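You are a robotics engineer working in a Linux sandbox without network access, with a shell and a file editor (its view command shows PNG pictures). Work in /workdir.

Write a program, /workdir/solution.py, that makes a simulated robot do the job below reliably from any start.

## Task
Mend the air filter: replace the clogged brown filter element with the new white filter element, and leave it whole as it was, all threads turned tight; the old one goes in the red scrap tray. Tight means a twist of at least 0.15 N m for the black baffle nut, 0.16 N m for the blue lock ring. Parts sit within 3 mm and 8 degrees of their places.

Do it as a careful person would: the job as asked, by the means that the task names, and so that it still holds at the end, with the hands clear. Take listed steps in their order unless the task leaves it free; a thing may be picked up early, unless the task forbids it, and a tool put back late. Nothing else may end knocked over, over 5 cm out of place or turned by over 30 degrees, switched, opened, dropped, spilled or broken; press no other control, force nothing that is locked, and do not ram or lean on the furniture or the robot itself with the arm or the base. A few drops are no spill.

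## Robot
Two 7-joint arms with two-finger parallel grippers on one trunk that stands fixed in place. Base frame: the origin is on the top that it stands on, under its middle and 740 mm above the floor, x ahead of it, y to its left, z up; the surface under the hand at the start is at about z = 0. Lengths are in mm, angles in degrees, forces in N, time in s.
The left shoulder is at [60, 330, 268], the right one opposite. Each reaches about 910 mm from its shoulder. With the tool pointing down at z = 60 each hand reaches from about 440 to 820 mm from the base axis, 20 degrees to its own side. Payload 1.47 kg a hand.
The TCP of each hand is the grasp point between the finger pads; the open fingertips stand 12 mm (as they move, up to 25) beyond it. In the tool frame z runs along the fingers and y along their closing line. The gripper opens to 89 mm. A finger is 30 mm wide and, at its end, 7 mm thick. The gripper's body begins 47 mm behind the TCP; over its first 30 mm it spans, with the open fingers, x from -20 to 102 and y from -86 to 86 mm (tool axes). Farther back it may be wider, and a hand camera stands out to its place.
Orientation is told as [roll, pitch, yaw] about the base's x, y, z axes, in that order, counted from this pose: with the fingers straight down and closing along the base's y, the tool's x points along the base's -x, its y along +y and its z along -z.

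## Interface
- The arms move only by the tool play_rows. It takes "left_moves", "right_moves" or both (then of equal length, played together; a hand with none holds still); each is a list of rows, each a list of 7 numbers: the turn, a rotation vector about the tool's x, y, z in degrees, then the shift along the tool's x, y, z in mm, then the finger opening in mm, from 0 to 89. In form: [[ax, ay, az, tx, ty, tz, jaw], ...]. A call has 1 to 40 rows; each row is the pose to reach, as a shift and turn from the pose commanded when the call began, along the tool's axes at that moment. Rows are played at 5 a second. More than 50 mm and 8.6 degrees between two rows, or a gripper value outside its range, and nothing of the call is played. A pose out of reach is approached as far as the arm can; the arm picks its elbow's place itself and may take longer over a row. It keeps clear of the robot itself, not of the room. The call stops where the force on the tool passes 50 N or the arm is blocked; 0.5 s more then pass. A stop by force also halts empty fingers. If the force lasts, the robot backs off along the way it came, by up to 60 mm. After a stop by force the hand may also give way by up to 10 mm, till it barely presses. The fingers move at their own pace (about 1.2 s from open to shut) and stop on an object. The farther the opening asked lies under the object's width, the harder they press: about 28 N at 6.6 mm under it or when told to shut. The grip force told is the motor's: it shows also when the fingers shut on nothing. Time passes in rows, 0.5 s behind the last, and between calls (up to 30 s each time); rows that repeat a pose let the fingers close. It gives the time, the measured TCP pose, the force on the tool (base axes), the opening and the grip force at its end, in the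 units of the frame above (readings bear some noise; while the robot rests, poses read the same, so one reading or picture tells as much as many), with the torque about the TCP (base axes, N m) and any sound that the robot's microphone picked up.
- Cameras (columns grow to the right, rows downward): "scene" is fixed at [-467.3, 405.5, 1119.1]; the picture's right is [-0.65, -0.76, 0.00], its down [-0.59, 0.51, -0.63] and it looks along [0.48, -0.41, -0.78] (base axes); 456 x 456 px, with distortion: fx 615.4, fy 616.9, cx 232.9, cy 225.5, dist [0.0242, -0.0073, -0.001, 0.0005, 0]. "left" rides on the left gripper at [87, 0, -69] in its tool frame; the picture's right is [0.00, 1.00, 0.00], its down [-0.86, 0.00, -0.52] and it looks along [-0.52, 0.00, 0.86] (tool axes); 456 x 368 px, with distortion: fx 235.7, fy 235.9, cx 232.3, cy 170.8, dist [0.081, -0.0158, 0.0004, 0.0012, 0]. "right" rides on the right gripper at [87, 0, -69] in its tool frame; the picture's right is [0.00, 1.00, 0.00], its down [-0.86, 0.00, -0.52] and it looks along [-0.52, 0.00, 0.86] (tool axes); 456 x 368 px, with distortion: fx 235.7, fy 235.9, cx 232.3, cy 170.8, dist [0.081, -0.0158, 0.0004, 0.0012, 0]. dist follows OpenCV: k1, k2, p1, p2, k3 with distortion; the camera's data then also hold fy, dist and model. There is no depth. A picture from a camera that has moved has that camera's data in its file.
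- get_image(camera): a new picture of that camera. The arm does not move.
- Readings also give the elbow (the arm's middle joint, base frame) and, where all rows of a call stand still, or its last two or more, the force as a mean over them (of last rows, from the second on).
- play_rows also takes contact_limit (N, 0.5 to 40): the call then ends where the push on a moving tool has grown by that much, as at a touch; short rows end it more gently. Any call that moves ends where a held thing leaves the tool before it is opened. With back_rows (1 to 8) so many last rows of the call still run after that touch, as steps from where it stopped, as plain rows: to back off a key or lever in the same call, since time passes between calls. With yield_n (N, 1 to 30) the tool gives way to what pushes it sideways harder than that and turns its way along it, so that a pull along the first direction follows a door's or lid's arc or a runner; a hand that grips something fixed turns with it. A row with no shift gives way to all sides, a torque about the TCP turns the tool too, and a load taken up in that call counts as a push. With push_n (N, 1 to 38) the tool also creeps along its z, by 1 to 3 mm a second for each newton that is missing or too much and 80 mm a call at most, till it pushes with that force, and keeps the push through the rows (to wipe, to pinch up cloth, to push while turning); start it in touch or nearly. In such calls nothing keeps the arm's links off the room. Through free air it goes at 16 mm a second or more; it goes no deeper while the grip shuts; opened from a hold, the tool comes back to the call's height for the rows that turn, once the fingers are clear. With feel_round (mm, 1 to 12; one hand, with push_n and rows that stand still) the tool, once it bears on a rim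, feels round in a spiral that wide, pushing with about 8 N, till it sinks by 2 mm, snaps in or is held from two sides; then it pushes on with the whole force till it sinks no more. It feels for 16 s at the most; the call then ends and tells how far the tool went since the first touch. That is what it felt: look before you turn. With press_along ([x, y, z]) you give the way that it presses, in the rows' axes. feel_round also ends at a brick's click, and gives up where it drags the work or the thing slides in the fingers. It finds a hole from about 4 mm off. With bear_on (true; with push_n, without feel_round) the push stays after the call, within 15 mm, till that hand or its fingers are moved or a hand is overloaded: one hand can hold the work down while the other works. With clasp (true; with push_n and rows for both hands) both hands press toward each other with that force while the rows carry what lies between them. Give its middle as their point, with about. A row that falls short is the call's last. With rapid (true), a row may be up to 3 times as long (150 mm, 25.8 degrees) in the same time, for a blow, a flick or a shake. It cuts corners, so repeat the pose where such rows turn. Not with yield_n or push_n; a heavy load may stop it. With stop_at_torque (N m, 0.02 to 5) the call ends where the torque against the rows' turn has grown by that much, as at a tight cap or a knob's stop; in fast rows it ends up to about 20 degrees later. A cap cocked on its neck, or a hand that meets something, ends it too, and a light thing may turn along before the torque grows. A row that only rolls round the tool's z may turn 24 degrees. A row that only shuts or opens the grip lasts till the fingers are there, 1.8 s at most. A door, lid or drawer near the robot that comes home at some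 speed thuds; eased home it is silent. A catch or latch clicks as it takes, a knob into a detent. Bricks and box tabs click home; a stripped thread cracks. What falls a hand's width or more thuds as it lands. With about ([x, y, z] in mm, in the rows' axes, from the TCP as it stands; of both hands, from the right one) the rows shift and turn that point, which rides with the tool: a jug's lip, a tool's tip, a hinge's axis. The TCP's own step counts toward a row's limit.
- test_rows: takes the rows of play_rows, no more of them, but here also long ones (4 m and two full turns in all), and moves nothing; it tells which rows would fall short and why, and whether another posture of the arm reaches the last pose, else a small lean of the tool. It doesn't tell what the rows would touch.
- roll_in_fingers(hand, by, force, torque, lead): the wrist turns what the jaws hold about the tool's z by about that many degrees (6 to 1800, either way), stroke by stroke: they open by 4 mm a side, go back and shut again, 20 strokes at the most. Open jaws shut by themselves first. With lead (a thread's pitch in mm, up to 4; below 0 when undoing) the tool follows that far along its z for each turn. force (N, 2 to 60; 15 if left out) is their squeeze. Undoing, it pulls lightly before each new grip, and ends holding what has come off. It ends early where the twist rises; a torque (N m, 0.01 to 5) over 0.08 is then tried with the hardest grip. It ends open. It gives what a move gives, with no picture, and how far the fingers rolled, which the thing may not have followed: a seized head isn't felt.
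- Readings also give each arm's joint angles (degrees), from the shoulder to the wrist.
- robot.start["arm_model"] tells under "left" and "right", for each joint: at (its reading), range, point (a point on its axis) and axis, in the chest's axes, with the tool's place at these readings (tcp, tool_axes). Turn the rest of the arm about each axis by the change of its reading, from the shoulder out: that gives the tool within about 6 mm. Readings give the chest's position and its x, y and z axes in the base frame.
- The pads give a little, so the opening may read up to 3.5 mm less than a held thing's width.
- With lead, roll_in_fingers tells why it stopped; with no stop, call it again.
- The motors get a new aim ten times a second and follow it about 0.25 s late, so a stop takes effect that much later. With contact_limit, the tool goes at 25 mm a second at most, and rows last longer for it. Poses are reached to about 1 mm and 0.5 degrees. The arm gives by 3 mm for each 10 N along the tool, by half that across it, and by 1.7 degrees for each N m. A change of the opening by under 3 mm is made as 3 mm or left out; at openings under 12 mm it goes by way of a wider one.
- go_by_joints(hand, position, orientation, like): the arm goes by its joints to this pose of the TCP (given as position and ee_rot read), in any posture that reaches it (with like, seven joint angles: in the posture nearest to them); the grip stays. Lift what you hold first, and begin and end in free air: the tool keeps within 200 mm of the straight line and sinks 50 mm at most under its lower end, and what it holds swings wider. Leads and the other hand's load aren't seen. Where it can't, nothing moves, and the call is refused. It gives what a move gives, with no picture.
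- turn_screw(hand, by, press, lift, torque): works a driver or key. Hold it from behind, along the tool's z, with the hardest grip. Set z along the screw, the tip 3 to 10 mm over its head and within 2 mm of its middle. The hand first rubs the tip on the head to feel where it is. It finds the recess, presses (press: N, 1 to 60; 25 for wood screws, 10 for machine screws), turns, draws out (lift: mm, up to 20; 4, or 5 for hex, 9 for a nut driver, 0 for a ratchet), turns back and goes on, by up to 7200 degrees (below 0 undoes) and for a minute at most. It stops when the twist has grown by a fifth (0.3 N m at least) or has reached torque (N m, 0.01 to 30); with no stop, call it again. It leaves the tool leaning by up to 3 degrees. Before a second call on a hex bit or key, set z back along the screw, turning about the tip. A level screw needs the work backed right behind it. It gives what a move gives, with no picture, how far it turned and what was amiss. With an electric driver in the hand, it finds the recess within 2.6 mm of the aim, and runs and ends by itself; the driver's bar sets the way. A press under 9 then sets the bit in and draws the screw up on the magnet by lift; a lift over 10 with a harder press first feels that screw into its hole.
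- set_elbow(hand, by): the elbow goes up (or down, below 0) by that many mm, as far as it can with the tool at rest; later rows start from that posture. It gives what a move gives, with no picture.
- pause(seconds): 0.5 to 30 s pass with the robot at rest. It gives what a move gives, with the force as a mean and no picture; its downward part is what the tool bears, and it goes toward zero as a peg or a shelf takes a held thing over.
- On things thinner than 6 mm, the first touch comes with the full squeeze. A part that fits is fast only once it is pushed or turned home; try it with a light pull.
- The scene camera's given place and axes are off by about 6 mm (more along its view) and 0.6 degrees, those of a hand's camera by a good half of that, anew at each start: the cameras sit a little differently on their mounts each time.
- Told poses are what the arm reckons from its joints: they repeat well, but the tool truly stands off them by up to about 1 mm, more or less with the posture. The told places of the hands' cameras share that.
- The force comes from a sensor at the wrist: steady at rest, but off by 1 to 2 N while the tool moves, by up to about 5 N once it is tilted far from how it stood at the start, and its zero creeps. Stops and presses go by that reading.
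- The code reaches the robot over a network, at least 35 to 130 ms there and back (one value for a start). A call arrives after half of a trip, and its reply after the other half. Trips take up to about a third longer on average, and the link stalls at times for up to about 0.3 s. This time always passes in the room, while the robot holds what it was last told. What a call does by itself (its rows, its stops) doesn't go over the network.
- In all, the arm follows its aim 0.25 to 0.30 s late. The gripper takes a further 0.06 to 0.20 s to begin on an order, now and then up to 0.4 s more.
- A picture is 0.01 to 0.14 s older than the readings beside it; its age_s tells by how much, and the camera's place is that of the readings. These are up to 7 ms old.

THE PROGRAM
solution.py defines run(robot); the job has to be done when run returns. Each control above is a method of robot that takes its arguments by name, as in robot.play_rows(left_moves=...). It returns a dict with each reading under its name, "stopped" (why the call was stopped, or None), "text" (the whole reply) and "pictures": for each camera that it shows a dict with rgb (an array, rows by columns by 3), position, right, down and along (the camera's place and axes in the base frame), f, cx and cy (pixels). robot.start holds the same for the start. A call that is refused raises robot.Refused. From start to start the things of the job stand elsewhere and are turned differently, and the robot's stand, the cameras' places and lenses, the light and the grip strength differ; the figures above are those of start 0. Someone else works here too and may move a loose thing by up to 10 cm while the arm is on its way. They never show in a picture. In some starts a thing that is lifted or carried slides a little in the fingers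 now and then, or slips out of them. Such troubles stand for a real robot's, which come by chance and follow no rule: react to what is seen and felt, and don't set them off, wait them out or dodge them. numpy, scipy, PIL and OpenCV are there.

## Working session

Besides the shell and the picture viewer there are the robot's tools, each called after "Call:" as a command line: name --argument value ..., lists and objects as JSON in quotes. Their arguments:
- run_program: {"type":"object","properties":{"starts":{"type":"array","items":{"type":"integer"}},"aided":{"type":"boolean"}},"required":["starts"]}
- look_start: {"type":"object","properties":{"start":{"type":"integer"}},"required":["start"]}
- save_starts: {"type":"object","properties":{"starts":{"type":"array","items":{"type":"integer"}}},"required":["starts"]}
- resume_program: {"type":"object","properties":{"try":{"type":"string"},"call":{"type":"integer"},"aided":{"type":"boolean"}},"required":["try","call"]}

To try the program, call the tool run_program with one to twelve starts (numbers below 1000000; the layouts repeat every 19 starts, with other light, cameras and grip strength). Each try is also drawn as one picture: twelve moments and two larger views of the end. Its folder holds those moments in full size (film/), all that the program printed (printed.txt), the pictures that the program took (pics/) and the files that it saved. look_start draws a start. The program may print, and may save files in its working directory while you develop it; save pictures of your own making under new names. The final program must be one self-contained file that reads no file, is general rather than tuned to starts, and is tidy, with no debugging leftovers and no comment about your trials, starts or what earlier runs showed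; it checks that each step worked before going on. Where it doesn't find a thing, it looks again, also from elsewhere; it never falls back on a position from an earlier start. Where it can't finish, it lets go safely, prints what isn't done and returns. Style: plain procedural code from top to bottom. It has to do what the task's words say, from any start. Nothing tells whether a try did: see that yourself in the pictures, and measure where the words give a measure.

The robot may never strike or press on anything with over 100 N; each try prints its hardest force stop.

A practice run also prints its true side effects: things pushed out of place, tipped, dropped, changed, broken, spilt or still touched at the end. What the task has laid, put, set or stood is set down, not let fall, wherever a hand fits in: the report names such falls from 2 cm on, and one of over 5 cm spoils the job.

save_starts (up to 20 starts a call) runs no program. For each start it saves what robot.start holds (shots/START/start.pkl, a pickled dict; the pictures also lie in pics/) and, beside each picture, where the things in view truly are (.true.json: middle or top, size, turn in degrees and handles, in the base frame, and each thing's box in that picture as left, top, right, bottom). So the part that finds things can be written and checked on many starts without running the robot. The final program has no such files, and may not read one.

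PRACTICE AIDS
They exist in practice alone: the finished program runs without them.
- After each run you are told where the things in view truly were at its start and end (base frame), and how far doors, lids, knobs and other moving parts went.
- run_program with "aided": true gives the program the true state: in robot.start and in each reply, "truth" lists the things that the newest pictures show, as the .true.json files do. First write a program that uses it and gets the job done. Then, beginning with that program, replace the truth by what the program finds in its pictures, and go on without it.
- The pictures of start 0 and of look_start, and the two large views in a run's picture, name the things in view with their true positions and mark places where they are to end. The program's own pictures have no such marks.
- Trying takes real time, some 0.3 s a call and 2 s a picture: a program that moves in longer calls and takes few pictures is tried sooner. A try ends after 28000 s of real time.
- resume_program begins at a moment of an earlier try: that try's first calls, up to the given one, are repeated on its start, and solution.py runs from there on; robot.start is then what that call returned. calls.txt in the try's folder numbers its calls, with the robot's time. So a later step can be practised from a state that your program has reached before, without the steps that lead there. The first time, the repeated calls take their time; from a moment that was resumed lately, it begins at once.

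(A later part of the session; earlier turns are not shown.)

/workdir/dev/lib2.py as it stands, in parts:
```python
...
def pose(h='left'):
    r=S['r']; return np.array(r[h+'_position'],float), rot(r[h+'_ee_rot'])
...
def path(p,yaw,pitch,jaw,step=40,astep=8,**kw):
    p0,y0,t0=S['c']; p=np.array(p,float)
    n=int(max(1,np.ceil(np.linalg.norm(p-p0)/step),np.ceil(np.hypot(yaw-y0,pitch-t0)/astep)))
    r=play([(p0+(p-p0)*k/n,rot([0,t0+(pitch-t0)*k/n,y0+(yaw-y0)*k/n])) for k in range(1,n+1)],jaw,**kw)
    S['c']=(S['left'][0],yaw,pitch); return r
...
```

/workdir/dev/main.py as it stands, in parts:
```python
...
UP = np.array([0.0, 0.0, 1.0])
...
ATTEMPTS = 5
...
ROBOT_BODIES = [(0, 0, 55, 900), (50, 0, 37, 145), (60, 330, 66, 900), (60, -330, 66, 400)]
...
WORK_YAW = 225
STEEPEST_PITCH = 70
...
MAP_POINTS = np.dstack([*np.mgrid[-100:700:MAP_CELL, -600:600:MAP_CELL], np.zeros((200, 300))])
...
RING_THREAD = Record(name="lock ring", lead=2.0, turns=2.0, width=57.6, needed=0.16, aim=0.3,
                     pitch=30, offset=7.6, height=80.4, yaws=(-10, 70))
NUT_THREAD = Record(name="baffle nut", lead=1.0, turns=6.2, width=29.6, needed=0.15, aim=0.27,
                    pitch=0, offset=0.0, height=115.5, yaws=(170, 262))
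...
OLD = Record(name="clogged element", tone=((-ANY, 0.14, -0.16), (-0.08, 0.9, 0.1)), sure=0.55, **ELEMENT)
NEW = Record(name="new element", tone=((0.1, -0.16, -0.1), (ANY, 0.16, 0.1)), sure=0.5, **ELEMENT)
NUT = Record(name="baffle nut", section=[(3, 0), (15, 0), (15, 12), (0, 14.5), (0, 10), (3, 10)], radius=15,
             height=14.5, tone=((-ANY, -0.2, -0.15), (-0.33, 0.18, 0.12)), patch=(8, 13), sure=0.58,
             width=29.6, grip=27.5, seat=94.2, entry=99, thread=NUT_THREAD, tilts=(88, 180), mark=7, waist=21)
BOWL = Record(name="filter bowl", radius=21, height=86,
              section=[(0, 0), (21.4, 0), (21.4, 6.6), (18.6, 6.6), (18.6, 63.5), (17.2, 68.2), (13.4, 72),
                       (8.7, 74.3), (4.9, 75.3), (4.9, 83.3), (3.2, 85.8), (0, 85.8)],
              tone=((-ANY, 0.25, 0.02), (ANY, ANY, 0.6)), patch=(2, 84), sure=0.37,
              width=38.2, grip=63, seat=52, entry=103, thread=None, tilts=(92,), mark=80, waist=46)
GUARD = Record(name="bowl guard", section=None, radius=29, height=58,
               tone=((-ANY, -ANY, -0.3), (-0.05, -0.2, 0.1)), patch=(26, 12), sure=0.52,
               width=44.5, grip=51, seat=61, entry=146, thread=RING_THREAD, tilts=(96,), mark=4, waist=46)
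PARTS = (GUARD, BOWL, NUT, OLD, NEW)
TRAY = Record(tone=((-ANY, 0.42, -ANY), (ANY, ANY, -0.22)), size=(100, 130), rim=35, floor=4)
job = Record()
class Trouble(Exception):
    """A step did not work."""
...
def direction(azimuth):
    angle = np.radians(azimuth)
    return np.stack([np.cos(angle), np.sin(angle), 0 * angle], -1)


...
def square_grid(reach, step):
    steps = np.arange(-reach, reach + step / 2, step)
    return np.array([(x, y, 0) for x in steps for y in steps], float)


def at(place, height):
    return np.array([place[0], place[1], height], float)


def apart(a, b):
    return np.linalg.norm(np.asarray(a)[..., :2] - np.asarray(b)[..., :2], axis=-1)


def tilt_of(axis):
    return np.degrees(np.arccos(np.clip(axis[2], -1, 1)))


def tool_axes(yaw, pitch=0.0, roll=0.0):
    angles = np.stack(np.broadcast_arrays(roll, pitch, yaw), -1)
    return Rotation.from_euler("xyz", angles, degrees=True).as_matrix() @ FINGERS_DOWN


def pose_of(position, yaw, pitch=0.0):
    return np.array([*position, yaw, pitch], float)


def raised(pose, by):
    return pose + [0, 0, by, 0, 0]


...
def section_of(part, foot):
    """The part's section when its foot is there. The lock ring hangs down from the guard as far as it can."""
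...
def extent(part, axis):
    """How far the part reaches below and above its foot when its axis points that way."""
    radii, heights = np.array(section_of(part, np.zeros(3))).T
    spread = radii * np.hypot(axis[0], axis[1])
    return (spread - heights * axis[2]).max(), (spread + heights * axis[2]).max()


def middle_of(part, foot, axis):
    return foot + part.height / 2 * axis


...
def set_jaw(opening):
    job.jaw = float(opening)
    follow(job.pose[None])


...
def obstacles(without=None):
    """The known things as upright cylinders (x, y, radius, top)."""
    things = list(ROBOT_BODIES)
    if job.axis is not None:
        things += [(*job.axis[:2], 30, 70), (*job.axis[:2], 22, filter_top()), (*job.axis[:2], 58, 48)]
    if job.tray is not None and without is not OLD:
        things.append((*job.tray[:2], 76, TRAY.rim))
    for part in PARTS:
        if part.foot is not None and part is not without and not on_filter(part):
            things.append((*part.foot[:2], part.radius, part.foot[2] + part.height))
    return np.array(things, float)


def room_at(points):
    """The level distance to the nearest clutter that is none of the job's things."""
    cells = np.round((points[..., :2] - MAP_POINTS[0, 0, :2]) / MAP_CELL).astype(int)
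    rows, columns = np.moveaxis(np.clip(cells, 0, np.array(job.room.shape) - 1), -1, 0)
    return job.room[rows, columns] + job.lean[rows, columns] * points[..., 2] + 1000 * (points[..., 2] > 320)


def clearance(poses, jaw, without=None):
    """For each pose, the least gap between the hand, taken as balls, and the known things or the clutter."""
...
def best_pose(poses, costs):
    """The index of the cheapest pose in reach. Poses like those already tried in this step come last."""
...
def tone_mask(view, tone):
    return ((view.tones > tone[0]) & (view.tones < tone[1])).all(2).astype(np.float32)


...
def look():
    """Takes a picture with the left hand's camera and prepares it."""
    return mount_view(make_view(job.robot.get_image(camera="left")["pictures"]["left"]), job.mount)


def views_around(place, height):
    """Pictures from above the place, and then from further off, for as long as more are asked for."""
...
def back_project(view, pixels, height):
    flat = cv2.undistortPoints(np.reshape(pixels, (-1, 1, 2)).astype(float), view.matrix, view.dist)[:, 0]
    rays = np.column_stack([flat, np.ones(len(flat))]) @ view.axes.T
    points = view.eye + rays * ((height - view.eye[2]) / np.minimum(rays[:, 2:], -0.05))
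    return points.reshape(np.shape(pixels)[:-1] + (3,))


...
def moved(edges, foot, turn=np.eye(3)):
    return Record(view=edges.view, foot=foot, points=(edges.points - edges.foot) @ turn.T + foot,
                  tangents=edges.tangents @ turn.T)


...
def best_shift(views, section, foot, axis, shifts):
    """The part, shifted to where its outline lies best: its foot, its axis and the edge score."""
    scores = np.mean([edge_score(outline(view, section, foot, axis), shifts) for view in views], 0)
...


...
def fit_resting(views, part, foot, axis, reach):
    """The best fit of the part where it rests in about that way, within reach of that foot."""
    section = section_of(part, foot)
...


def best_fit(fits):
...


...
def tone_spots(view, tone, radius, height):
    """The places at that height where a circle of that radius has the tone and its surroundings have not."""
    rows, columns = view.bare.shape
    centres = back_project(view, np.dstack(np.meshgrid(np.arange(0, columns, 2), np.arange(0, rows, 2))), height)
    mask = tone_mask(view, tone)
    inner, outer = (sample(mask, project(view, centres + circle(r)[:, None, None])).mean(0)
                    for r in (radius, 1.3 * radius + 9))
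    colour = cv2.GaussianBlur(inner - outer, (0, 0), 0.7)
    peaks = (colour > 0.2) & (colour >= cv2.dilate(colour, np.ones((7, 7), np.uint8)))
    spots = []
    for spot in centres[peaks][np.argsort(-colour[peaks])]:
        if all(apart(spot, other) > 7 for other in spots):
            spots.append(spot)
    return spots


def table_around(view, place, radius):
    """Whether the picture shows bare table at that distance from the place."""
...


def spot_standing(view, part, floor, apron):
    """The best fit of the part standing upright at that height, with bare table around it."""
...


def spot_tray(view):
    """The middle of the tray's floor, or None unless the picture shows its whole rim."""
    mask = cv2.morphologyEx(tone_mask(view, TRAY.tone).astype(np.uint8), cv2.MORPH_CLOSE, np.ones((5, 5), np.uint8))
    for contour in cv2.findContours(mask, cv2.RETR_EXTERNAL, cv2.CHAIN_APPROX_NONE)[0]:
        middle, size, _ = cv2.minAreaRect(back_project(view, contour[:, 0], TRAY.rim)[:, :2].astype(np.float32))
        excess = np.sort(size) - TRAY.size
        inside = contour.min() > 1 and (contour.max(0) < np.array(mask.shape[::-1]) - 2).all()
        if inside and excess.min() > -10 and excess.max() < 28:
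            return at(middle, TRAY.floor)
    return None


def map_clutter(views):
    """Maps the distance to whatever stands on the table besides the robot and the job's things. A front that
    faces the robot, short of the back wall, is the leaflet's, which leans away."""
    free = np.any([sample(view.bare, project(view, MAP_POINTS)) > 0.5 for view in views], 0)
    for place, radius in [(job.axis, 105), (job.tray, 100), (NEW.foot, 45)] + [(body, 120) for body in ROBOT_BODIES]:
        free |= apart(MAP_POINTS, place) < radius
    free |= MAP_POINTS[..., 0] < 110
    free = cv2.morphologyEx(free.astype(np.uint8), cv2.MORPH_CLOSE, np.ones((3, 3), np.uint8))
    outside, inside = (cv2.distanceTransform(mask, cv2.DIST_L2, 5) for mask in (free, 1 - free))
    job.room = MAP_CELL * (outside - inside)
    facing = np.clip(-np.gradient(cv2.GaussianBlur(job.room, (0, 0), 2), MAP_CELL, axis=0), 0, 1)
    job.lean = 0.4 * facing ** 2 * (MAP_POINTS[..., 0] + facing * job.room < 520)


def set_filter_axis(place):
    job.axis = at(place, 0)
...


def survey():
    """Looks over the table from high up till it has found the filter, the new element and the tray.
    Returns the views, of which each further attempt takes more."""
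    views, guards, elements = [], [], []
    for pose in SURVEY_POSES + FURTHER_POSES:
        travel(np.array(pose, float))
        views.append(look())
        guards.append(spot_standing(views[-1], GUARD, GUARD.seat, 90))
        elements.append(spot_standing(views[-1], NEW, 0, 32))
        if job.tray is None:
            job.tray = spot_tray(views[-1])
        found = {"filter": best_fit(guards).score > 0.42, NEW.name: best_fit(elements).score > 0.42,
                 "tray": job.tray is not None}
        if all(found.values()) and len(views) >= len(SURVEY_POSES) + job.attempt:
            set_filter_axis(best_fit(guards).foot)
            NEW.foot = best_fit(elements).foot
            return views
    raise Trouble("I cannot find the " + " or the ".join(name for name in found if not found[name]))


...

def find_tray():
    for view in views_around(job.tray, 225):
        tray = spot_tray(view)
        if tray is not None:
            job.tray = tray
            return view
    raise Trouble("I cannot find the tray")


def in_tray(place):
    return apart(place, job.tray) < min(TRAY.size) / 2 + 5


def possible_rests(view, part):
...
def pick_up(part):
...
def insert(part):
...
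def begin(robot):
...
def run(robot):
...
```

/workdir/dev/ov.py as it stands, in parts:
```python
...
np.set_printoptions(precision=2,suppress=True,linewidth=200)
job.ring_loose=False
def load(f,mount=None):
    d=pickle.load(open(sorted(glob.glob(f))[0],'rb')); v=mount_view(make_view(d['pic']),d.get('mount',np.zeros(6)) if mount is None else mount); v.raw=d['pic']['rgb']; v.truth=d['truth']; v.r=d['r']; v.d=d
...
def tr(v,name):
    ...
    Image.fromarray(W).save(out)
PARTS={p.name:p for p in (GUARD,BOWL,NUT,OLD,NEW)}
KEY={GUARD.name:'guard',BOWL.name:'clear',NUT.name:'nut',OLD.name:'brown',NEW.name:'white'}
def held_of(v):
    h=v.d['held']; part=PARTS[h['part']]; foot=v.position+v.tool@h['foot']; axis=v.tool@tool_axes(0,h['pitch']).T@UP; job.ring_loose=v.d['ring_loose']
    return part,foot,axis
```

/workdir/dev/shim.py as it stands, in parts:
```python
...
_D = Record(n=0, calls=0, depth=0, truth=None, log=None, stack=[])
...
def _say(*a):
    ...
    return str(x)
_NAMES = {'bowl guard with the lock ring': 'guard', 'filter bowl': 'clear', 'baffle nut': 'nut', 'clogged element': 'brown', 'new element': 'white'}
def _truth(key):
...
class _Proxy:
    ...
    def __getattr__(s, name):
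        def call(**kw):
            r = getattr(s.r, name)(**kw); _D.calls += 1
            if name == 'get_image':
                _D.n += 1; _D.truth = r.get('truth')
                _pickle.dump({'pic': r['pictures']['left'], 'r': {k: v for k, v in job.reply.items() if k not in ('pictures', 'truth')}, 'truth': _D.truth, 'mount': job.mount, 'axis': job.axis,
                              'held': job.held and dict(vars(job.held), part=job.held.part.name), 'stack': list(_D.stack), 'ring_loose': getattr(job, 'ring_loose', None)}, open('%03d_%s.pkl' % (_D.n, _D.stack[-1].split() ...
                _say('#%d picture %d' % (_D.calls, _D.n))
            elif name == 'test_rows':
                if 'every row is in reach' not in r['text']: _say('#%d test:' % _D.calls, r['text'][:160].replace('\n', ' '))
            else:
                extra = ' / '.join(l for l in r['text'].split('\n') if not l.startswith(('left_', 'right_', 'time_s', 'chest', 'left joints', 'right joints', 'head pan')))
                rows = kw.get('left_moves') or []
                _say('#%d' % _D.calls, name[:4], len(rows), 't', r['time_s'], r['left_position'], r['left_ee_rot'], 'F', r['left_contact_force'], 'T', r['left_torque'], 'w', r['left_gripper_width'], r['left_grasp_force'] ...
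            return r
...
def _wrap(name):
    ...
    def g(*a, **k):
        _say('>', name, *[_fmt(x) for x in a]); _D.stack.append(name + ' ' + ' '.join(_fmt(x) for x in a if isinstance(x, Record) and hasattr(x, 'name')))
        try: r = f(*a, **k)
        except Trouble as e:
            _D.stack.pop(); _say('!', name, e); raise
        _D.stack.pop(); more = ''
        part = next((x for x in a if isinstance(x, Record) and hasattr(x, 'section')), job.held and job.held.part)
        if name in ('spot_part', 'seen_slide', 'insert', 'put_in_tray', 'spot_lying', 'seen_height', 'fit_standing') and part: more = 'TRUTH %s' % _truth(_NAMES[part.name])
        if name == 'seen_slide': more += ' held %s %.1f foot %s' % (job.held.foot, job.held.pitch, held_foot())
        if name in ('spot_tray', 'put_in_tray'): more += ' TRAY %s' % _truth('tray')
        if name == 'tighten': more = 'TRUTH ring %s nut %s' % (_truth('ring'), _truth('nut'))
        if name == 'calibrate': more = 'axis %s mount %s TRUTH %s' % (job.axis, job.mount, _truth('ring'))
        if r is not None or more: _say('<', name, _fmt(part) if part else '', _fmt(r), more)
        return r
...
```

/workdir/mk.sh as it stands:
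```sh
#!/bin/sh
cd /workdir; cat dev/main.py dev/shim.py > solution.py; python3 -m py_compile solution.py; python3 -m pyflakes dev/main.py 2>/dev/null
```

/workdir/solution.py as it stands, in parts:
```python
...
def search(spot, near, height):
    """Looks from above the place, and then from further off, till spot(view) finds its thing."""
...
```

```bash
    rests = [(spot, UP) for spot in spots(*part.patch)]
    for spot in spots(min(part.patch[0], 9), part.radius):
        for tilt in np.radians(part.tilts):
            for azimuth in range(0, 360, 12 if tilt < 3 else 360):
                axis = np.sin(tilt) * direction(azimuth) + np.cos(tilt) * UP
                rests.append((spot - part.mark * axis, axis))
    rests = [(at(foot, TRAY.floor * in_tray(foot) + extent(part, axis)[0]), axis) for foot, axis in rests]
    return rests + [(at(job.axis, part.seat + proud), UP) for proud in (0, 5, 10)]


def best_rest(views, part, rests):
    shifts = square_grid(2 * round(0.4 * part.radius), 2)
    guesses = [best_shift(views, section_of(part, foot), foot, axis, shifts * (0.2 if foot[2] > 45 else 1))
               for foot, axis in rests]
    guesses.sort(key=lambda guess: -guess.score)
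    return best_fit(fit_resting(views, part, guess.foot, guess.axis, 2) for guess in guesses[:8])


def close_views(part, guess):
    """Two pictures of the place of the guess, from different sides."""
    views = []
    for height, turn in ((130, 0), (110, 90)):
        overlook(middle_of(part, guess.foot, guess.axis), guess.foot[2] + extent(part, guess.axis)[1] + height, turn)
        views.append(look())
    return views


def locate(part):
    """Finds a lost part and the way it rests. What looks like it from afar has to do so from close by, too."""
    for view in views_around(part.last_place, 260):
        rests = possible_rests(view, part)
        for _ in range(2):
            guess = best_rest([view], part, rests)
            if guess.score < part.sure - 0.1:
                break
            try:
                fit = best_rest(close_views(part, guess), part, rests)
            except NoWay:
                fit = best_fit([])
            if fit.score > part.sure:
                part.foot, part.axis = fit.foot, fit.axis
                return
            rests = [(foot, axis) for foot, axis in rests
                     if apart(foot + part.mark * axis, guess.foot + part.mark * guess.axis) > 35]
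    raise Trouble(f"I cannot find the {part.name}")


def see_again(part, reach):
    """Corrects the part's place by a new picture. Returns False, and takes it for lost, if it is not there."""
    part.last_place = part.foot
    fit = fit_resting([look()], part, part.foot, part.axis, reach)
    part.foot, part.axis = fit.foot if fit.score > min(part.sure, 0.42) else None, fit.axis
    return part.foot is not None


# ------------------------------------------------------------------------------------------------ taking parts

def opening_for(part, width):
    return max(width + 20, 2 * part.radius + 10)


def standing_grips(part):
    """Ways to take an upright part: the pose, the opening that holds it, the pitch for setting it down, a cost."""
    return [Record(pose=pose_of(part.foot + (part.grip - 12) * UP - 12 * tool_axes(yaw, pitch)[:, 2], yaw, pitch),
                   width=part.width, pitch=pitch, cost=0.02 * abs(yaw - WORK_YAW) + 0.5 * abs(pitch))
            for yaw in range(0, 270, 15) for pitch in ((0,) if part is NUT else (0, -15, -25))]


def fallen_grips(part, foot, axis):
    """Ways to take a fallen part. Where its top points to the camera's side, pitching the hand stands it up;
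    any other grip serves only to bring it to a better place."""
    tilt, heading = tilt_of(axis), np.degrees(np.arctan2(axis[1], axis[0]))
    grips = []
    for yaw in heading + np.arange(-360, 540, 90 if tilt < 135 else 15):
        facing = -direction(yaw) @ direction(heading) if tilt < 135 else 1
        by_ends = abs(facing) < 0.5
        if not -60 < yaw < 300 or by_ends and part not in (OLD, NEW):
            continue
        place = middle_of(part, foot, axis) if by_ends else foot + part.waist * axis
        for pitch in (-30, -20, 0, 20):
            fingertips = 24.7 * np.cos(np.radians(pitch)) + 15 * np.sin(np.radians(abs(pitch)))
            height = max(fingertips + 2.5 + TRAY.floor * in_tray(place), place[2] + 10)
            turn = min(tilt, STEEPEST_PITCH - pitch) if facing > 0.5 and pitch <= 0 and part is not OLD else 0
            grips.append(Record(pose=pose_of(at(place, height), yaw, pitch), pitch=pitch + turn,
                                width=part.height if by_ends else part.width, cost=15 - 0.15 * turn))
    return grips


def choose_grip(part):
    """The best way to take the part that leaves the hand enough room."""
    if on_filter(part):
        return Record(pose=pose_of(part.foot + part.grip * UP, WORK_YAW), width=part.width, pitch=0.0)
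    grips = standing_grips(part) if tilt_of(part.axis) < 10 else fallen_grips(part, part.foot, part.axis)
    if part is NEW and tilt_of(part.axis) >= 10:
        grips += fallen_grips(part, part.foot + part.height * part.axis, -part.axis)
    gaps = [clearance(np.array([raised(grip.pose, up) for up in (0, 30, 60)]), opening_for(part, grip.width), part).min()
            for grip in grips]
    costs = np.maximum(18 - np.array(gaps), 0) + [grip.cost for grip in grips]
    return grips[best_pose(np.array([grip.pose for grip in grips]), costs)]


def height_over(part):
    """The height of the TCP at which the fingers are clear of the part."""
    return part.foot[2] + extent(part, part.axis)[1] + 42


def hover_over(part):
    """Brings the open hand over the part and centres it there. Returns the grip."""
    for _ in range(6):
        if part.foot is None:
            locate(part)
        grip, foot = choose_grip(part), part.foot
        above = raised(grip.pose, height_over(part) - grip.pose[2])
        set_jaw(opening_for(part, grip.width))
        travel(above)
        if on_filter(part):
            move(raised(above, -5))
            return grip
        if see_again(part, 16):
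            move(raised(above, -5) + pose_of(part.foot - foot, 0))
            if see_again(part, 2):
                grip.pose = grip.pose + pose_of(part.foot - foot, 0)
                return grip
    raise Trouble(f"the {part.name} does not stay where I see it")


def held_foot():
    position, axes = read_pose()
    return position + axes @ job.held.foot


def seen_slide():
    """How far a picture shows the held part to be further out along the fingers than was thought."""
    views, foot, axes = [look()], held_foot(), read_pose()[1]
    section, (_, across, along) = section_of(job.held.part, foot), axes.T
    slides = np.arange(-10, slack(job.held.part), 0.5)[:, None] * along
    guess = best_shift(views, section, foot, axes @ job.held.axis, slides)
    fit = fit_outline(views, section, guess, np.array([0.5 * across, 3 * along]))
    return (fit.foot - foot) @ along - job.held.bias if fit.score > 0.35 else 0.0


def check_grip():
    """Allows for it where the held part has slid between the fingers."""
    slide = seen_slide()
    if abs(slide) > 0.8:
        job.held.foot[2] += slide


def let_go():
    """Opens the fingers and draws them up off the part."""
    held, part = job.held, job.held.part
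    part.foot = part.last_place = held_foot()
    part.axis = UP if held.upright else read_pose()[1] @ held.axis
    job.held = None
    set_jaw(opening_for(part, held.width))
    move(raised(job.pose, height_over(part) - job.pose[2]), 10)


def pick_up(part):
    """Takes the part as it rests, and lifts it off the filter or the table."""
    grip = hover_over(part)
    seated, foot = on_filter(part), part.foot
    if feel(grip.pose, 5, 5) or not squeeze(grip.width):
        part.foot, part.last_place = None, foot
        raise Trouble(f"the fingers did not get hold of the {part.name}")
    position, axes = read_pose()
    axis = part.axis @ tool_axes(*grip.pose[3:])
    middle = (middle_of(part, foot, part.axis) - position) @ axes * [1, 0, 1]
    job.held = Record(part=part, foot=middle - part.height / 2 * axis, axis=axis, upright=tilt_of(part.axis) < 10,
                      width=grip.width, pitch=grip.pitch, bias=0.0)
    job.held.bias = seen_slide()
    part.foot = None
    if seated and part.home is None:
        part.home = held_foot()
    if feel(raised(grip.pose, (part.entry - foot[2] if seated else 10) + 5), 5, 10):
        follow(line(job.pose, grip.pose, 5))
        let_go()
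        if seated and part.thread:
            part.thread.undone -= 360
        raise Trouble(f"the {part.name} did not come off")


# ------------------------------------------------------------------------------------------------ placing parts

def holding_pose(place, yaw):
    """The pose in which the held part rests on that place."""
    axes = tool_axes(yaw, job.held.pitch)
    foot = place + extent(job.held.part, axes @ job.held.axis)[0] * UP
    return pose_of(foot - axes @ job.held.foot, yaw, job.held.pitch)


def lower_onto(place, yaw):
    """Lowers the held part till it rests on the place, and lets it go."""
    travel(holding_pose(place + slack(job.held.part) * UP, yaw))
    check_grip()
    resting = holding_pose(place, yaw)
    if not feel(raised(resting, -10), 1.5, 3) or job.pose[2] > resting[2] + 14:
        raise Trouble(f"the {job.held.part.name} did not come down where I expected")
    let_go()


def free_spot(part):
    """A place on bare table for the held part, near the filter but clear of the work to come, and a yaw."""
    places = np.array([(x, y, 0) for x in range(140, 480, 15) for y in range(-130, 330, 15)], float)
    things = obstacles()
    gaps = np.minimum((apart(places[:, None], things) - things[:, 2]).min(1), room_at(places)) - part.radius
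    costs = 0.1 * apart(places, job.axis) + 2 * np.maximum((45 if job.held.upright else 75) - gaps, 0)
    costs += 0.3 * np.maximum(340 - apart(places, LEFT_SHOULDER), 0)
    for place, distance in ((job.axis, 150), (job.tray, 140), (NEW.foot, 130)):
        if place is not None:
            costs += np.maximum(distance - apart(places, place), 0) * part.height / 60
    yaws = (WORK_YAW, 265, 180, 60, 20)
    poses = np.vstack([holding_pose(np.zeros(3), yaw) + np.pad(places, ((0, 0), (0, 2))) for yaw in yaws])
    gaps = clearance(poses, opening_for(part, job.held.width))
    best = best_pose(poses, np.tile(costs, len(yaws)) + 2 * np.maximum(25 - gaps, 0) + 0.1 * abs(poses[:, 3] - WORK_YAW))
    return places[best % len(places)], poses[best, 3]


def take(part):
    """Gets the part into the hand, upright. One that has fallen over is first stood up on a free spot."""
    for _ in range(6):
        if not job.held:
            if part.thread and on_filter(part):
                unscrew(part.thread)
            pick_up(part)
        if job.held.upright:
            return
        lower_onto(*free_spot(part))
        part.foot = None
    raise Trouble(f"the {part.name} does not stand up")


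def set_aside(part):
    take(part)
    lower_onto(*free_spot(part))
    if not see_again(part, 10):
        raise Trouble(f"the {part.name} does not stand where I put it")


def scrap(part):
    """Lays the part in the tray, unless it has come down there by itself, and checks that it is inside."""
    if part.foot is None and not job.held:
        locate(part)
    if job.held or not in_tray(middle_of(part, part.foot, part.axis)):
        if not job.held:
            pick_up(part)
        find_tray()
        middle = middle_of(part, job.held.foot, job.held.axis)
        poses = np.array([holding_pose(job.tray - (job.held.foot - middle) @ tool_axes(yaw, job.held.pitch).T
                                       * [-1, -1, 0], yaw) for yaw in range(0, 270, 15)])
        gaps = clearance(poses, opening_for(part, job.held.width), part)
        yaw = poses[best_pose(poses, np.maximum(25 - gaps, 0) + 0.02 * abs(poses[:, 3] - job.pose[3])), 3]
        lower_onto(job.tray, yaw)
    find_tray()
    if not see_again(part, 25) or not in_tray(middle_of(part, part.foot, part.axis)):
        raise Trouble(f"the {part.name} is not in the tray")


def seen_height(part):
    """The height of the part's foot on the filter's axis as a picture shows it, or None."""
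    views, foot = [look()], at(job.axis, part.seat)
    section = section_of(part, foot)
    guess = best_shift(views, section, foot, UP, np.arange(-8, 14, 0.5)[:, None] * UP)
    fit = fit_outline(views, section, guess, np.diag([0.3, 0.5, 3]))
    return fit.foot[2] if fit.score > 0.38 else None


def check_seat(part):
    """Checks that the part is down in its seat; if one picture does not show it, those from other sides may."""
    for count in range(3):
        if count:
            overlook(job.axis, height_over(part) + 30, 45)
        height = seen_height(part)
        if height is not None and height < part.seat + 3.5:
            part.foot = at(job.axis, part.seat)
            return
    part.foot = None
    raise Trouble(f"the {part.name} is not down in its seat")


def insert(part):
    """Lowers the part into its seat. Each time it bears on a rim, the place of the touch and the sideways
    push tell more about where the way in lies."""
    take(part)
    seat = at((OLD if part is NEW else part).home, part.seat)
    travel(holding_pose(at(seat, part.entry + slack(part)), WORK_YAW))
    check_grip()
    rest = read_force()
    offsets = square_grid(6, 0.25)
    belief = 1 / (1 + (offsets ** 2).sum(1) / 1.5) ** 2
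    lets_in = apart(offsets[:, None], offsets) < 0.9
    rim, near_home = part.entry, 0
    for _ in range(16):
        aim = seat + offsets[(lets_in @ belief).argmax()]
        move(holding_pose(at(aim, held_foot()[2] - 1), WORK_YAW))
        feel(holding_pose(aim - 8 * UP, WORK_YAW), 1.2, 3)
        push = (read_force() - rest) * [1, 1, 0]
        check_grip()
        foot = held_foot()
        near_home += foot[2] < part.seat + 4
        if foot[2] < part.seat + 1.3 or near_home == 3:
            let_go()
            check_seat(part)
            return
        towards = offsets - (at(foot, part.seat) - seat)
        if foot[2] < rim - 8:
            rim = foot[2]
            belief = np.sqrt(belief / belief.max()) / (1 + (towards ** 2).sum(1) / 3) ** 2
        belief = belief * (1.1 - np.exp(-(apart(towards, (0, 0)) / 0.9) ** 4))
        belief = belief * np.exp(min(np.linalg.norm(push), 2) * unit(towards) @ unit(push))
        move(raised(job.pose, 6), 3)
    lower_onto(*free_spot(part))
    raise Trouble(f"the {part.name} does not go into its seat")


# ------------------------------------------------------------------------------------------------ threads

def thread_pose(thread, yaw, undone):
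    """The pose that grips a thread's part when that is undone by so many degrees."""
    height = thread.height + thread.lead * np.clip(undone / 360, 0, thread.turns)
    return pose_of(at(job.axis, height) + thread.offset * direction(yaw), yaw, thread.pitch)


def thread_arc(thread, yaw, follows=True, turn=7.5):
    """The poses round the thread from the hand's yaw to that one, along the lead if the part follows."""
    yaws = np.linspace(job.pose[3], yaw, max(int(np.ceil(abs(yaw - job.pose[3]) / turn)), 1) + 1)[1:]
    return np.array([thread_pose(thread, yaw, thread.undone + follows * (yaw - job.pose[3])) for yaw in yaws])


def reach_for_thread(thread, yaw):
    pose = thread_pose(thread, yaw, thread.undone)
    travel(raised(pose, filter_top() + 45 - pose[2]))
    set_jaw(thread.width + 11)
    move(raised(job.pose, -5))
    if feel(pose, 5, 8):
        raise Trouble(f"the fingers do not get down to the {thread.name}")


def grip_thread(thread):
    if not squeeze(thread.width):
        raise Trouble(f"the fingers did not get hold of the {thread.name}")


def stroke(thread, way, **limits):
    """Grips the part, turns it along the way and lets it go. Returns True if a limit ended the stroke."""
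    start = job.pose[3]
    grip_thread(thread)
    stopped = follow(way, **limits)
    thread.undone += job.pose[3] - start
    set_jaw(thread.width + 11)
    return stopped


def swing_back(thread, yaw):
    follow(thread_arc(thread, yaw, follows=False))
    track(0.3)


def leave_thread():
    move(raised(job.pose, filter_top() + 45 - job.pose[2]), 15)


def unscrew(thread):
    """Undoes what is left of a thread, stroke by stroke, and a little more. Lifting the part is the check."""
    low, high = thread.yaws
    free = 360 * thread.turns + 45
    thread.undone = max(thread.undone, 0)
    if thread.undone > free - 60:
        return
    reach_for_thread(thread, low)
    for _ in range(int(free / (high - low)) + 6):
        stroke(thread, thread_arc(thread, min(high, low + free - thread.undone)), contact_limit=30)
        if thread.undone > free - 5:
            leave_thread()
            return
        swing_back(thread, low)
    raise Trouble(f"the {thread.name} does not turn")


def run_down(thread):
    """Turns the part on, stroke by stroke, till the twist rises."""
    low, high = thread.yaws
    thread.undone = 360 * thread.turns
    reach_for_thread(thread, high)
    stopped = False
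    while not stopped and thread.undone > -900:
        way = thread_arc(thread, low, turn=7.5 if thread.undone > 200 else 3.0)
        stopped = stroke(thread, raised(way, -0.5), stop_at_torque=thread.aim)
        swing_back(thread, high)


def wrench(thread):
    """Turns the part on in small steps till the twist aimed at stands. Returns the highest twist at rest."""
    low, high = thread.yaws
    free, most = read_twist(), -ANY
    grip_thread(thread)
    for pose in thread_arc(thread, low, follows=False, turn=2.0):
        follow(np.array([pose] * 3))
        most = max(most, read_twist())
        if most - free > thread.aim:
            break
    set_jaw(thread.width + 11)
    twist = most - max(free, read_twist())
    swing_back(thread, high)
    return twist


def screw_on(part):
    """Sets the part on its thread and turns it tight. Checks both the number of turns and the twist."""
    thread = part.thread
    insert(part)
    run_down(thread)
    if thread.undone > 180:
        raise Trouble(f"the {thread.name} jams before it is home")
    twist = 0
    for _ in range(5):
        twist = max(twist, wrench(thread))
        if twist > thread.needed + 0.05:
            break
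    leave_thread()
    if twist < thread.needed + 0.02:
        raise Trouble(f"the {thread.name} does not get tight")
    print(f"The {thread.name} is tight at {twist:.2f} N m.")


# ------------------------------------------------------------------------------------------------ the job

def begin(robot):
    vars(job).update(robot=robot, reply=robot.start, pose=np.zeros(5), jaw=89.0, held=None, mount=np.zeros(6),
                     axis=None, tray=None, room=np.full(MAP_POINTS.shape[:2], 500.0),
                     lean=np.zeros(MAP_POINTS.shape[:2]), tried_poses=[], attempt=0)
    for part in PARTS:
        vars(part).update(foot=None, axis=UP, last_place=None, home=None)
    RING_THREAD.undone = NUT_THREAD.undone = 0
    adopt_measured_pose()


def back_off():
    """After a trouble: opens the fingers unless they carry a part, and rises clear."""
    if not job.held:
        set_jaw(min(max(job.jaw, job.reply["left_gripper_width"] + 15 * (job.reply["left_grasp_force"] > 3)), 89))
    move(raised(job.pose, np.clip(filter_top() + 60 - job.pose[2], 0, 60)), 10)


def carry_out(step, *things):
    """Does the step, and tries again after a trouble. Returns whether it worked."""
    job.tried_poses = []
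    for job.attempt in range(ATTEMPTS):
        try:
            if job.attempt:
                back_off()
            step(*things)
            return True
        except (Trouble, job.robot.Refused) as trouble:
            print(f"Trouble: {trouble}.")
    return False


def stand_down():
    """Sets down what the hand holds, and draws it clear of everything."""
    back_off()
    if job.held:
        lower_onto(*free_spot(job.held.part))
    travel(raised(job.pose, max(260 - job.pose[2], 0)))


def run(robot):
    steps = [("move the right arm out of the way", put_right_arm_away),
             ("find the filter, the new element and the tray", find_things),
             ("unscrew the lock ring", unscrew, RING_THREAD),
             ("take off the bowl guard with the lock ring", set_aside, GUARD),
             ("take off the bowl", set_aside, BOWL),
             ("unscrew the baffle nut", unscrew, NUT_THREAD),
             ("take off the baffle nut", set_aside, NUT),
             ("put the clogged element in the tray", scrap, OLD),
             ("fit the new element", insert, NEW),
             ("screw the baffle nut on tight", screw_on, NUT),
             ("fit the bowl", insert, BOWL),
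             ("fit the bowl guard and screw the lock ring on tight", screw_on, GUARD)]
    begin(robot)
    while steps and carry_out(*steps[0][1:]):
        steps.pop(0)
    if not carry_out(stand_down):
        steps.append(("draw the hand clear",))
    print("Not done: " + "; ".join(step[0] for step in steps) + "." if steps else "The filter is mended.")
E
python3 -m pyflakes dev/main.py; awk 'length>120{print FILENAME": "FNR": "length}' dev/main.py; wc -l dev/main.py
```

```text
dev/main.py: 847: 121
dev/main.py: 966: 121
1236 dev/main.py
python3.13: No module named pyflakes
```

```bash
cd /workdir && python3 - <<'E'
import re
s=open('dev/main.py').read()
def rep(a,b,n=1):
    global s
    assert s.count(a)>=1,(a,s.count(a))
    if n==1: assert s.count(a)==1,(a,s.count(a))
    s=s.replace(a,b)
def fn(name,new):
    global s
    m=re.search(r'^def %s\(.*?(?=^\n\n(def |# ---|class )|\Z)'%name,s,re.S|re.M); assert m,name
    s=s[:m.start()]+new.lstrip('\n')+s[m.end():]
rep('''    if job.tray is not None and without is not OLD:
        things.append((*job.tray[:2], 76, TRAY.rim))''','''    if TRAY.middle is not None and without is not OLD:
        things.append((*TRAY.middle[:2], 76, TRAY.rim))''')
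rep('''        if all(apart(spot, other) > 7 for other in spots):''','''        if not spots or apart(spots, spot).min() > 7:''')
fn('spot_tray','''
def spot_tray(view):
    """Notes the tray's place if the picture shows its whole rim. Returns whether it does."""
    mask = cv2.morphologyEx(tone_mask(view, TRAY.tone).astype(np.uint8), cv2.MORPH_CLOSE, np.ones((5, 5), np.uint8))
    for contour in cv2.findContours(mask, cv2.RETR_EXTERNAL, cv2.CHAIN_APPROX_NONE)[0]:
        box = cv2.minAreaRect(back_project(view, contour[:, 0], TRAY.rim)[:, :2].astype(np.float32))
        excess = np.sort(box[1]) - TRAY.size
        whole = contour.min() > 1 and (contour.max(0) < np.array(mask.shape[::-1]) - 2).all()
        if whole and excess.min() > -10 and excess.max() < 28:
            TRAY.middle, TRAY.corners = at(box[0], TRAY.floor), cv2.boxPoints(box)
            return True
    return False
''')
rep('''    for place, radius in [(job.axis, 105), (job.tray, 100), (NEW.foot, 45)] + [(body, 120) for body in ROBOT_BODIES]:
''','''    known = [(job.axis, 105), (TRAY.middle, 100), (NEW.foot, 45)] + [(body, 120) for body in ROBOT_BODIES]
    for place, radius in known:
''')
rep('''        if job.tray is None:
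            job.tray = spot_tray(views[-1])
''','''        if TRAY.middle is None:
            spot_tray(views[-1])
''')
rep('"tray": job.tray is not None}','"tray": TRAY.middle is not None}')
fn('find_tray','''
def find_tray():
    """Finds the tray anew, for it may have been moved. Returns the view that shows it."""
    for view in views_around(TRAY.middle, 225):
        if spot_tray(view):
            return view
    raise Trouble("I cannot find the tray")
''')
fn('in_tray','''
def in_tray(place):
    return cv2.pointPolygonTest(TRAY.corners, place[:2].tolist(), True) > 5
''')
fn('possible_rests','''
def open_spots(view, part, radius, height):
    """The best few spots of the part's tone that lie on the open table or in the tray."""
    things = obstacles(part)
    return [spot for spot in tone_spots(view, part.tone, radius, height)
            if room_at(at(spot, 0)) > -15 and (apart(spot, things) > 0.7 * things[:, 2]).all()
            and (in_tray(spot) or table_around(view, spot, part.radius + 25))][:4]


def possible_rests(view, part):
    """The ways in which a lost part may rest, as foot, axis and how far off that may be: where the picture
    shows its tone, upright or fallen, or back on the filter."""
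    rests = [(spot, UP, 8) for spot in open_spots(view, part, *part.patch)]
    for spot in open_spots(view, part, min(part.patch[0], 9), part.radius):
        for tilt in np.radians(part.tilts):
            for azimuth in range(0, 360, 12 if tilt < 3 else 360):
                axis = np.sin(tilt) * direction(azimuth) + np.cos(tilt) * UP
                rests.append((spot - part.mark * axis, axis, 0.8 * part.radius))
    rests = [(at(foot, TRAY.floor * in_tray(foot) + extent(part, axis)[0]), axis, reach) for foot, axis, reach in rests]
    return rests + [(at(job.axis, part.seat + proud), UP, 2) for proud in (0, 5, 10)]
''')
fn('best_rest','''
def best_rest(views, part, rests):
    guesses = [best_shift(views, section_of(part, foot), foot, axis, square_grid(reach, 2))
               for foot, axis, reach in rests]
    guesses.sort(key=lambda guess: -guess.score)
    return best_fit(fit_resting(views, part, guess.foot, guess.axis, 2) for guess in guesses[:8])
''')
rep('''            rests = [(foot, axis) for foot, axis in rests
''','''            rests = [(foot, axis, reach) for foot, axis, reach in rests
''')
fn('see_again','''
def see_again(part, view, reach):
    """Corrects the part's place by the view. Returns False, and takes it for lost, if it is not there."""
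    fit = fit_resting([view], part, part.foot, part.axis, reach)
    part.last_place = part.foot
    part.foot, part.axis = (fit.foot if fit.score > min(part.sure, 0.42) else None), fit.axis
    return part.foot is not None
''')
rep('see_again(part, 16)','see_again(part, look(), 16)'); rep('see_again(part, 2)','see_again(part, look(), 2)'); rep('see_again(part, 10)','see_again(part, look(), 10)')
rep('''        place = middle_of(part, foot, axis) if by_ends else foot + part.waist * axis
        for pitch in (-30, -20, 0, 20):
''','''        for pitch in (-30, -20, 0, 20):
            turn = min(tilt, STEEPEST_PITCH - pitch) if facing > 0.5 and pitch <= 0 and part is not OLD else 0
            place = foot + (part.waist if turn else part.waist - 11) * axis
''')
rep('''            turn = min(tilt, STEEPEST_PITCH - pitch) if facing > 0.5 and pitch <= 0 and part is not OLD else 0
            grips.append''','''            grips.append''')
rep('''    gaps = [clearance(np.array([raised(grip.pose, up) for up in (0, 30, 60)]), opening_for(part, grip.width), part).min()
            for grip in grips]
    costs = np.maximum(18 - np.array(gaps), 0) + [grip.cost for grip in grips]
''','''    costs = []
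    for grip in grips:
        way_down = np.array([raised(grip.pose, up) for up in (60, 30, 0)])
        costs.append(grip.cost + max(18 - clearance(way_down, opening_for(part, grip.width), part).min(), 0))
''')
fn('holding_pose','''
def holding_pose(place, yaw):
    """The pose in which the held part rests on that place."""
    held = job.held
    axes = tool_axes(yaw, held.pitch)
    axis = axes @ held.axis
    foot = place + at(-held.part.height / 2 * axis, extent(held.part, axis)[0])
    return pose_of(foot - axes @ held.foot, yaw, held.pitch)
''')
rep('(job.axis, 150), (job.tray, 140), (NEW.foot, 130)','(job.axis, 150), (TRAY.middle, 140), (NEW.foot, 130)')
rep('''    best = best_pose(poses, np.tile(costs, len(yaws)) + 2 * np.maximum(25 - gaps, 0) + 0.1 * abs(poses[:, 3] - WORK_YAW))
''','''    costs = np.tile(costs, len(yaws)) + 2 * np.maximum(25 - gaps, 0) + 0.1 * abs(poses[:, 3] - WORK_YAW)
    best = best_pose(poses, costs)
''')
fn('scrap','''
def scrap(part):
    """Lays the part in the tray, unless it has come down there by itself, and checks that it is inside."""
    if not job.held:
        if part.foot is None:
            locate(part)
        if not in_tray(middle_of(part, part.foot, part.axis)):
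            pick_up(part)
    if job.held:
        find_tray()
        poses = np.array([holding_pose(TRAY.middle, yaw) for yaw in range(0, 270, 15)])
        gaps = clearance(poses, opening_for(part, job.held.width), part)
        best = best_pose(poses, np.maximum(25 - gaps, 0) + 0.02 * abs(poses[:, 3] - job.pose[3]))
        lower_onto(TRAY.middle, poses[best, 3])
    if not see_again(part, find_tray(), 25) or not in_tray(middle_of(part, part.foot, part.axis)):
        raise Trouble(f"the {part.name} is not in the tray")
''')
rep('''                     axis=None, tray=None, room=np.full(MAP_POINTS.shape[:2], 500.0),
                     lean=np.zeros(MAP_POINTS.shape[:2]), tried_poses=[], attempt=0)
''','''                     axis=None, room=np.full(MAP_POINTS.shape[:2], 500.0), lean=np.zeros(MAP_POINTS.shape[:2]),
                     tried_poses=[], attempt=0)
''')
rep('''    RING_THREAD.undone = NUT_THREAD.undone = 0
''','''    RING_THREAD.undone = NUT_THREAD.undone = 0
    TRAY.middle = None
''')
rep('''    if not job.held:
        set_jaw(min(max(job.jaw, job.reply["left_gripper_width"] + 15 * (job.reply["left_grasp_force"] > 3)), 89))
''','''    if not job.held and job.reply["left_grasp_force"] > 3:
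        set_jaw(min(job.reply["left_gripper_width"] + 15, 89))
''')
rep('''    for job.attempt in range(ATTEMPTS):
        try:
            if job.attempt:
''','''    for attempt in range(ATTEMPTS):
        job.attempt = attempt
        try:
            if attempt:
''')
assert 'job.tray' not in s
open('dev/main.py','w').write(s)

t=open('dev/shim.py').read()
t=t.replace("'bowl guard with the lock ring': 'guard'","'bowl guard': 'guard'")
t=t.replace("'ring_loose': getattr(job, 'ring_loose', None)}","'undone': RING_THREAD.undone, 'feet': {p.name: p.foot for p in PARTS}, 'tray': (TRAY.middle, getattr(TRAY, 'corners', None))}")
t=t.replace("if name in ('spot_part', 'seen_slide', 'insert', 'put_in_tray', 'spot_lying', 'seen_height', 'fit_standing') and part: more = 'TRUTH %s' % _truth(_NAMES[part.name])",
 "if name in ('spot_standing', 'seen_slide', 'insert', 'scrap', 'best_rest', 'locate', 'seen_height', 'see_again') and part: more = 'TRUTH %s' % _truth(_NAMES[part.name])\n        if name in ('see_again', 'locate') and part.foot is not None: more += ' mid %s tilt %.0f' % (middle_of(part, part.foot, part.axis), tilt_of(part.axis))")
t=t.replace("('spot_tray', 'put_in_tray'): more += ' TRAY %s' % _truth('tray')","('spot_tray', 'scrap'): more += ' TRAY %s %s' % (TRAY.middle, _truth('tray'))")
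t=t.replace("if name == 'tighten':","if name == 'screw_on':")
t=re.sub(r"for _n in \('survey.*?\.split\(\): _wrap\(_n\)","for _n in ('survey calibrate unscrew screw_on take pick_up hover_over choose_grip seen_slide locate best_rest spot_standing spot_tray free_spot set_aside scrap insert lower_onto let_go travel seen_height see_again fit_resting wrench run_down back_off stand_down').split(): _wrap(_n)",t)
t=t.replace("        _say('>', name,","        if name != 'fit_resting': _say('>', name,")
t=t.replace("        if r is not None or more:","        if name == 'fit_resting' and not _D.stack[-1].startswith('see_again'): return r\n        if r is not None or more:")
open('dev/shim.py','w').write(t)

o=open('dev/ov.py').read()
o=o.replace("job.ring_loose=False\n","RING_THREAD.undone=0; TRAY.middle=None\n").replace("PARTS={p.name:p for p in (GUARD,BOWL,NUT,OLD,NEW)}","BYNAME={p.name:p for p in PARTS}; BYNAME['bowl guard with the lock ring']=GUARD")
o=o.replace("KEY={GUARD.name:'guard',","KEY={'bowl guard with the lock ring':'guard',GUARD.name:'guard',")
o=o[:o.index('def held_of')]
o+='''
def setup(run):
    "state after the survey and calibration of a logged run"
    st=pickle.load(open('/workdir/shots/0/start.pkl','rb')); begin(Record(start=st))
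    fs=sorted(glob.glob(run+'/*.pkl')); last=pickle.load(open(fs[-1],'rb'))
    views=[load(f,last['mount']) for f in fs if f.endswith('_survey.pkl')]
    set_filter_axis(last['axis']); NEW.foot=best_fit(spot_standing(v,NEW,0,32) for v in views).foot
    any(spot_tray(v) for v in views); map_clutter(views); return views
'''
open('dev/ov.py','w').write(o)
E
./mk.sh; awk 'length>120{print FILENAME": "FNR": "length}' dev/main.py
cat > dev/t16.py <<'E'
import sys,time; sys.path.insert(0,'/workdir/dev')
from ov import *
from multiprocessing import Pool
def one(run):
    cv2.setNumThreads(1); RING_THREAD.undone=0
    views=[load(f) for f in sorted(glob.glob(run+'/*_survey.pkl'))]
    s=run.split('/')[-1]
    for part,floor,apron,key in ((GUARD,61,90,'guard'),(NEW,0,32,'white')):
        t=[tr(v,key) for v in views if tr(v,key)]
        s+=' | '
        for v in views:
            f=spot_standing(v,part,floor,apron)
            s+=' %.2f/%-4s'%(f.score,'-' if f.foot is None or not t else '%.0f'%apart(f.foot,t[0]['centre']))
    return s
if __name__=='__main__':
    with Pool(2) as P:
        for r in P.map(one,sorted(sum([glob.glob('/workdir/runs/%s_start*'%a) for a in sys.argv[1:]],[]))): print(r)
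E
time python3 dev/t16.py 028 029 032 033
```

```text
028_start0 |  0.68/3    0.73/6    0.00/-    |  0.88/1    0.74/5    0.72/6   
028_start1 |  0.71/4    0.80/4    0.21/65   |  0.69/4    0.76/4    0.35/110 
028_start3 |  0.69/4    0.73/8    0.23/71   |  0.72/3    0.76/6    0.28/265 
028_start5 |  0.75/2    0.82/5    0.00/-    |  0.73/3    0.76/4    0.28/313 
029_start12 |  0.64/4    0.77/2    0.19/65   |  0.67/7    0.68/3    0.34/479 
029_start13 |  0.73/2    0.76/2    0.22/67   |  0.67/1    0.73/2    0.71/1   
029_start14 |  0.66/5    0.79/10   0.00/-    |  0.68/6    0.64/7    0.68/7   
029_start15 |  0.69/7    0.61/10   0.00/-    |  0.73/5    0.58/5    0.67/7   
029_start16 |  0.71/2    0.49/45   0.00/-    |  0.61/7    0.67/3    0.69/3   
029_start17 |  0.68/2    0.59/8    0.00/-    |  0.76/4    0.36/149  0.31/164 
029_start18 |  0.69/3    0.75/5    0.22/69   |  0.66/7    0.73/5    0.71/5   
029_start19 |  0.70/8    0.81/6    0.00/-    |  0.86/7    0.72/7    0.72/5   
029_start20 |  0.75/0    0.82/2    0.24/66   |  0.73/2    0.76/2    0.40/109 
029_start7 |  0.65/4    0.74/2    0.00/-    |  0.70/4    0.29/640  0.28/283 
029_start8 |  0.71/3    0.55/3    0.00/-    |  0.73/3    0.74/4    0.37/202 
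029_start9 |  0.72/3    0.44/39   0.00/-    |  0.73/4    0.63/11   0.80/6   
032_start12 |  0.64/4    0.76/2    0.20/65   |  0.67/7    0.69/3    0.36/478 
032_start16 |  0.69/2    0.48/46   0.00/-    |  0.62/7    0.69/3    0.70/3   
032_start19 |  0.70/8    0.81/6    0.00/-    |  0.86/7    0.73/6    0.73/5   
032_start9 |  0.71/4    0.45/38   0.00/-    |  0.72/4    0.57/11   0.78/6   
033_start0 |  0.69/3    0.73/6    0.00/-    |  0.88/1    0.74/5    0.73/6   
033_start1 |  0.71/4    0.80/4    0.19/64   |  0.69/4    0.74/4    0.35/111 
033_start10 |  0.72/2    0.81/6    0.00/-    |  0.86/3    0.68/5    0.75/4   
033_start11 |  0.69/4    0.76/8    0.23/70   |  0.47/366  0.65/5    0.71/4   
033_start13 |  0.72/2    0.77/2    0.23/69   |  0.60/4    0.74/2    0.72/2   
033_start14 |  0.68/6    0.78/10   0.00/-    |  0.68/7    0.63/7    0.67/7   
033_start17 |  0.68/2    0.57/8    0.00/-    |  0.75/4    0.36/334  0.30/166 
033_start2 |  0.68/3    0.78/4    0.00/-    |  0.69/1    0.75/2    0.70/1   
033_start4 |  0.73/2    0.81/3    0.00/-    |  0.86/4    0.74/3    0.57/3   
033_start6 |  0.71/7    0.75/7    0.35/6    |  0.70/7    0.66/7    0.38/87  
033_start7 |  0.64/4    0.75/2    0.00/-    |  0.70/4    0.31/638  0.31/224 
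033_start9 |  0.72/4    0.45/38   0.00/-    |  0.73/4    0.62/11   0.79/6   
real	0m18.244s
user	0m30.997s
sys	0m3.528s
```

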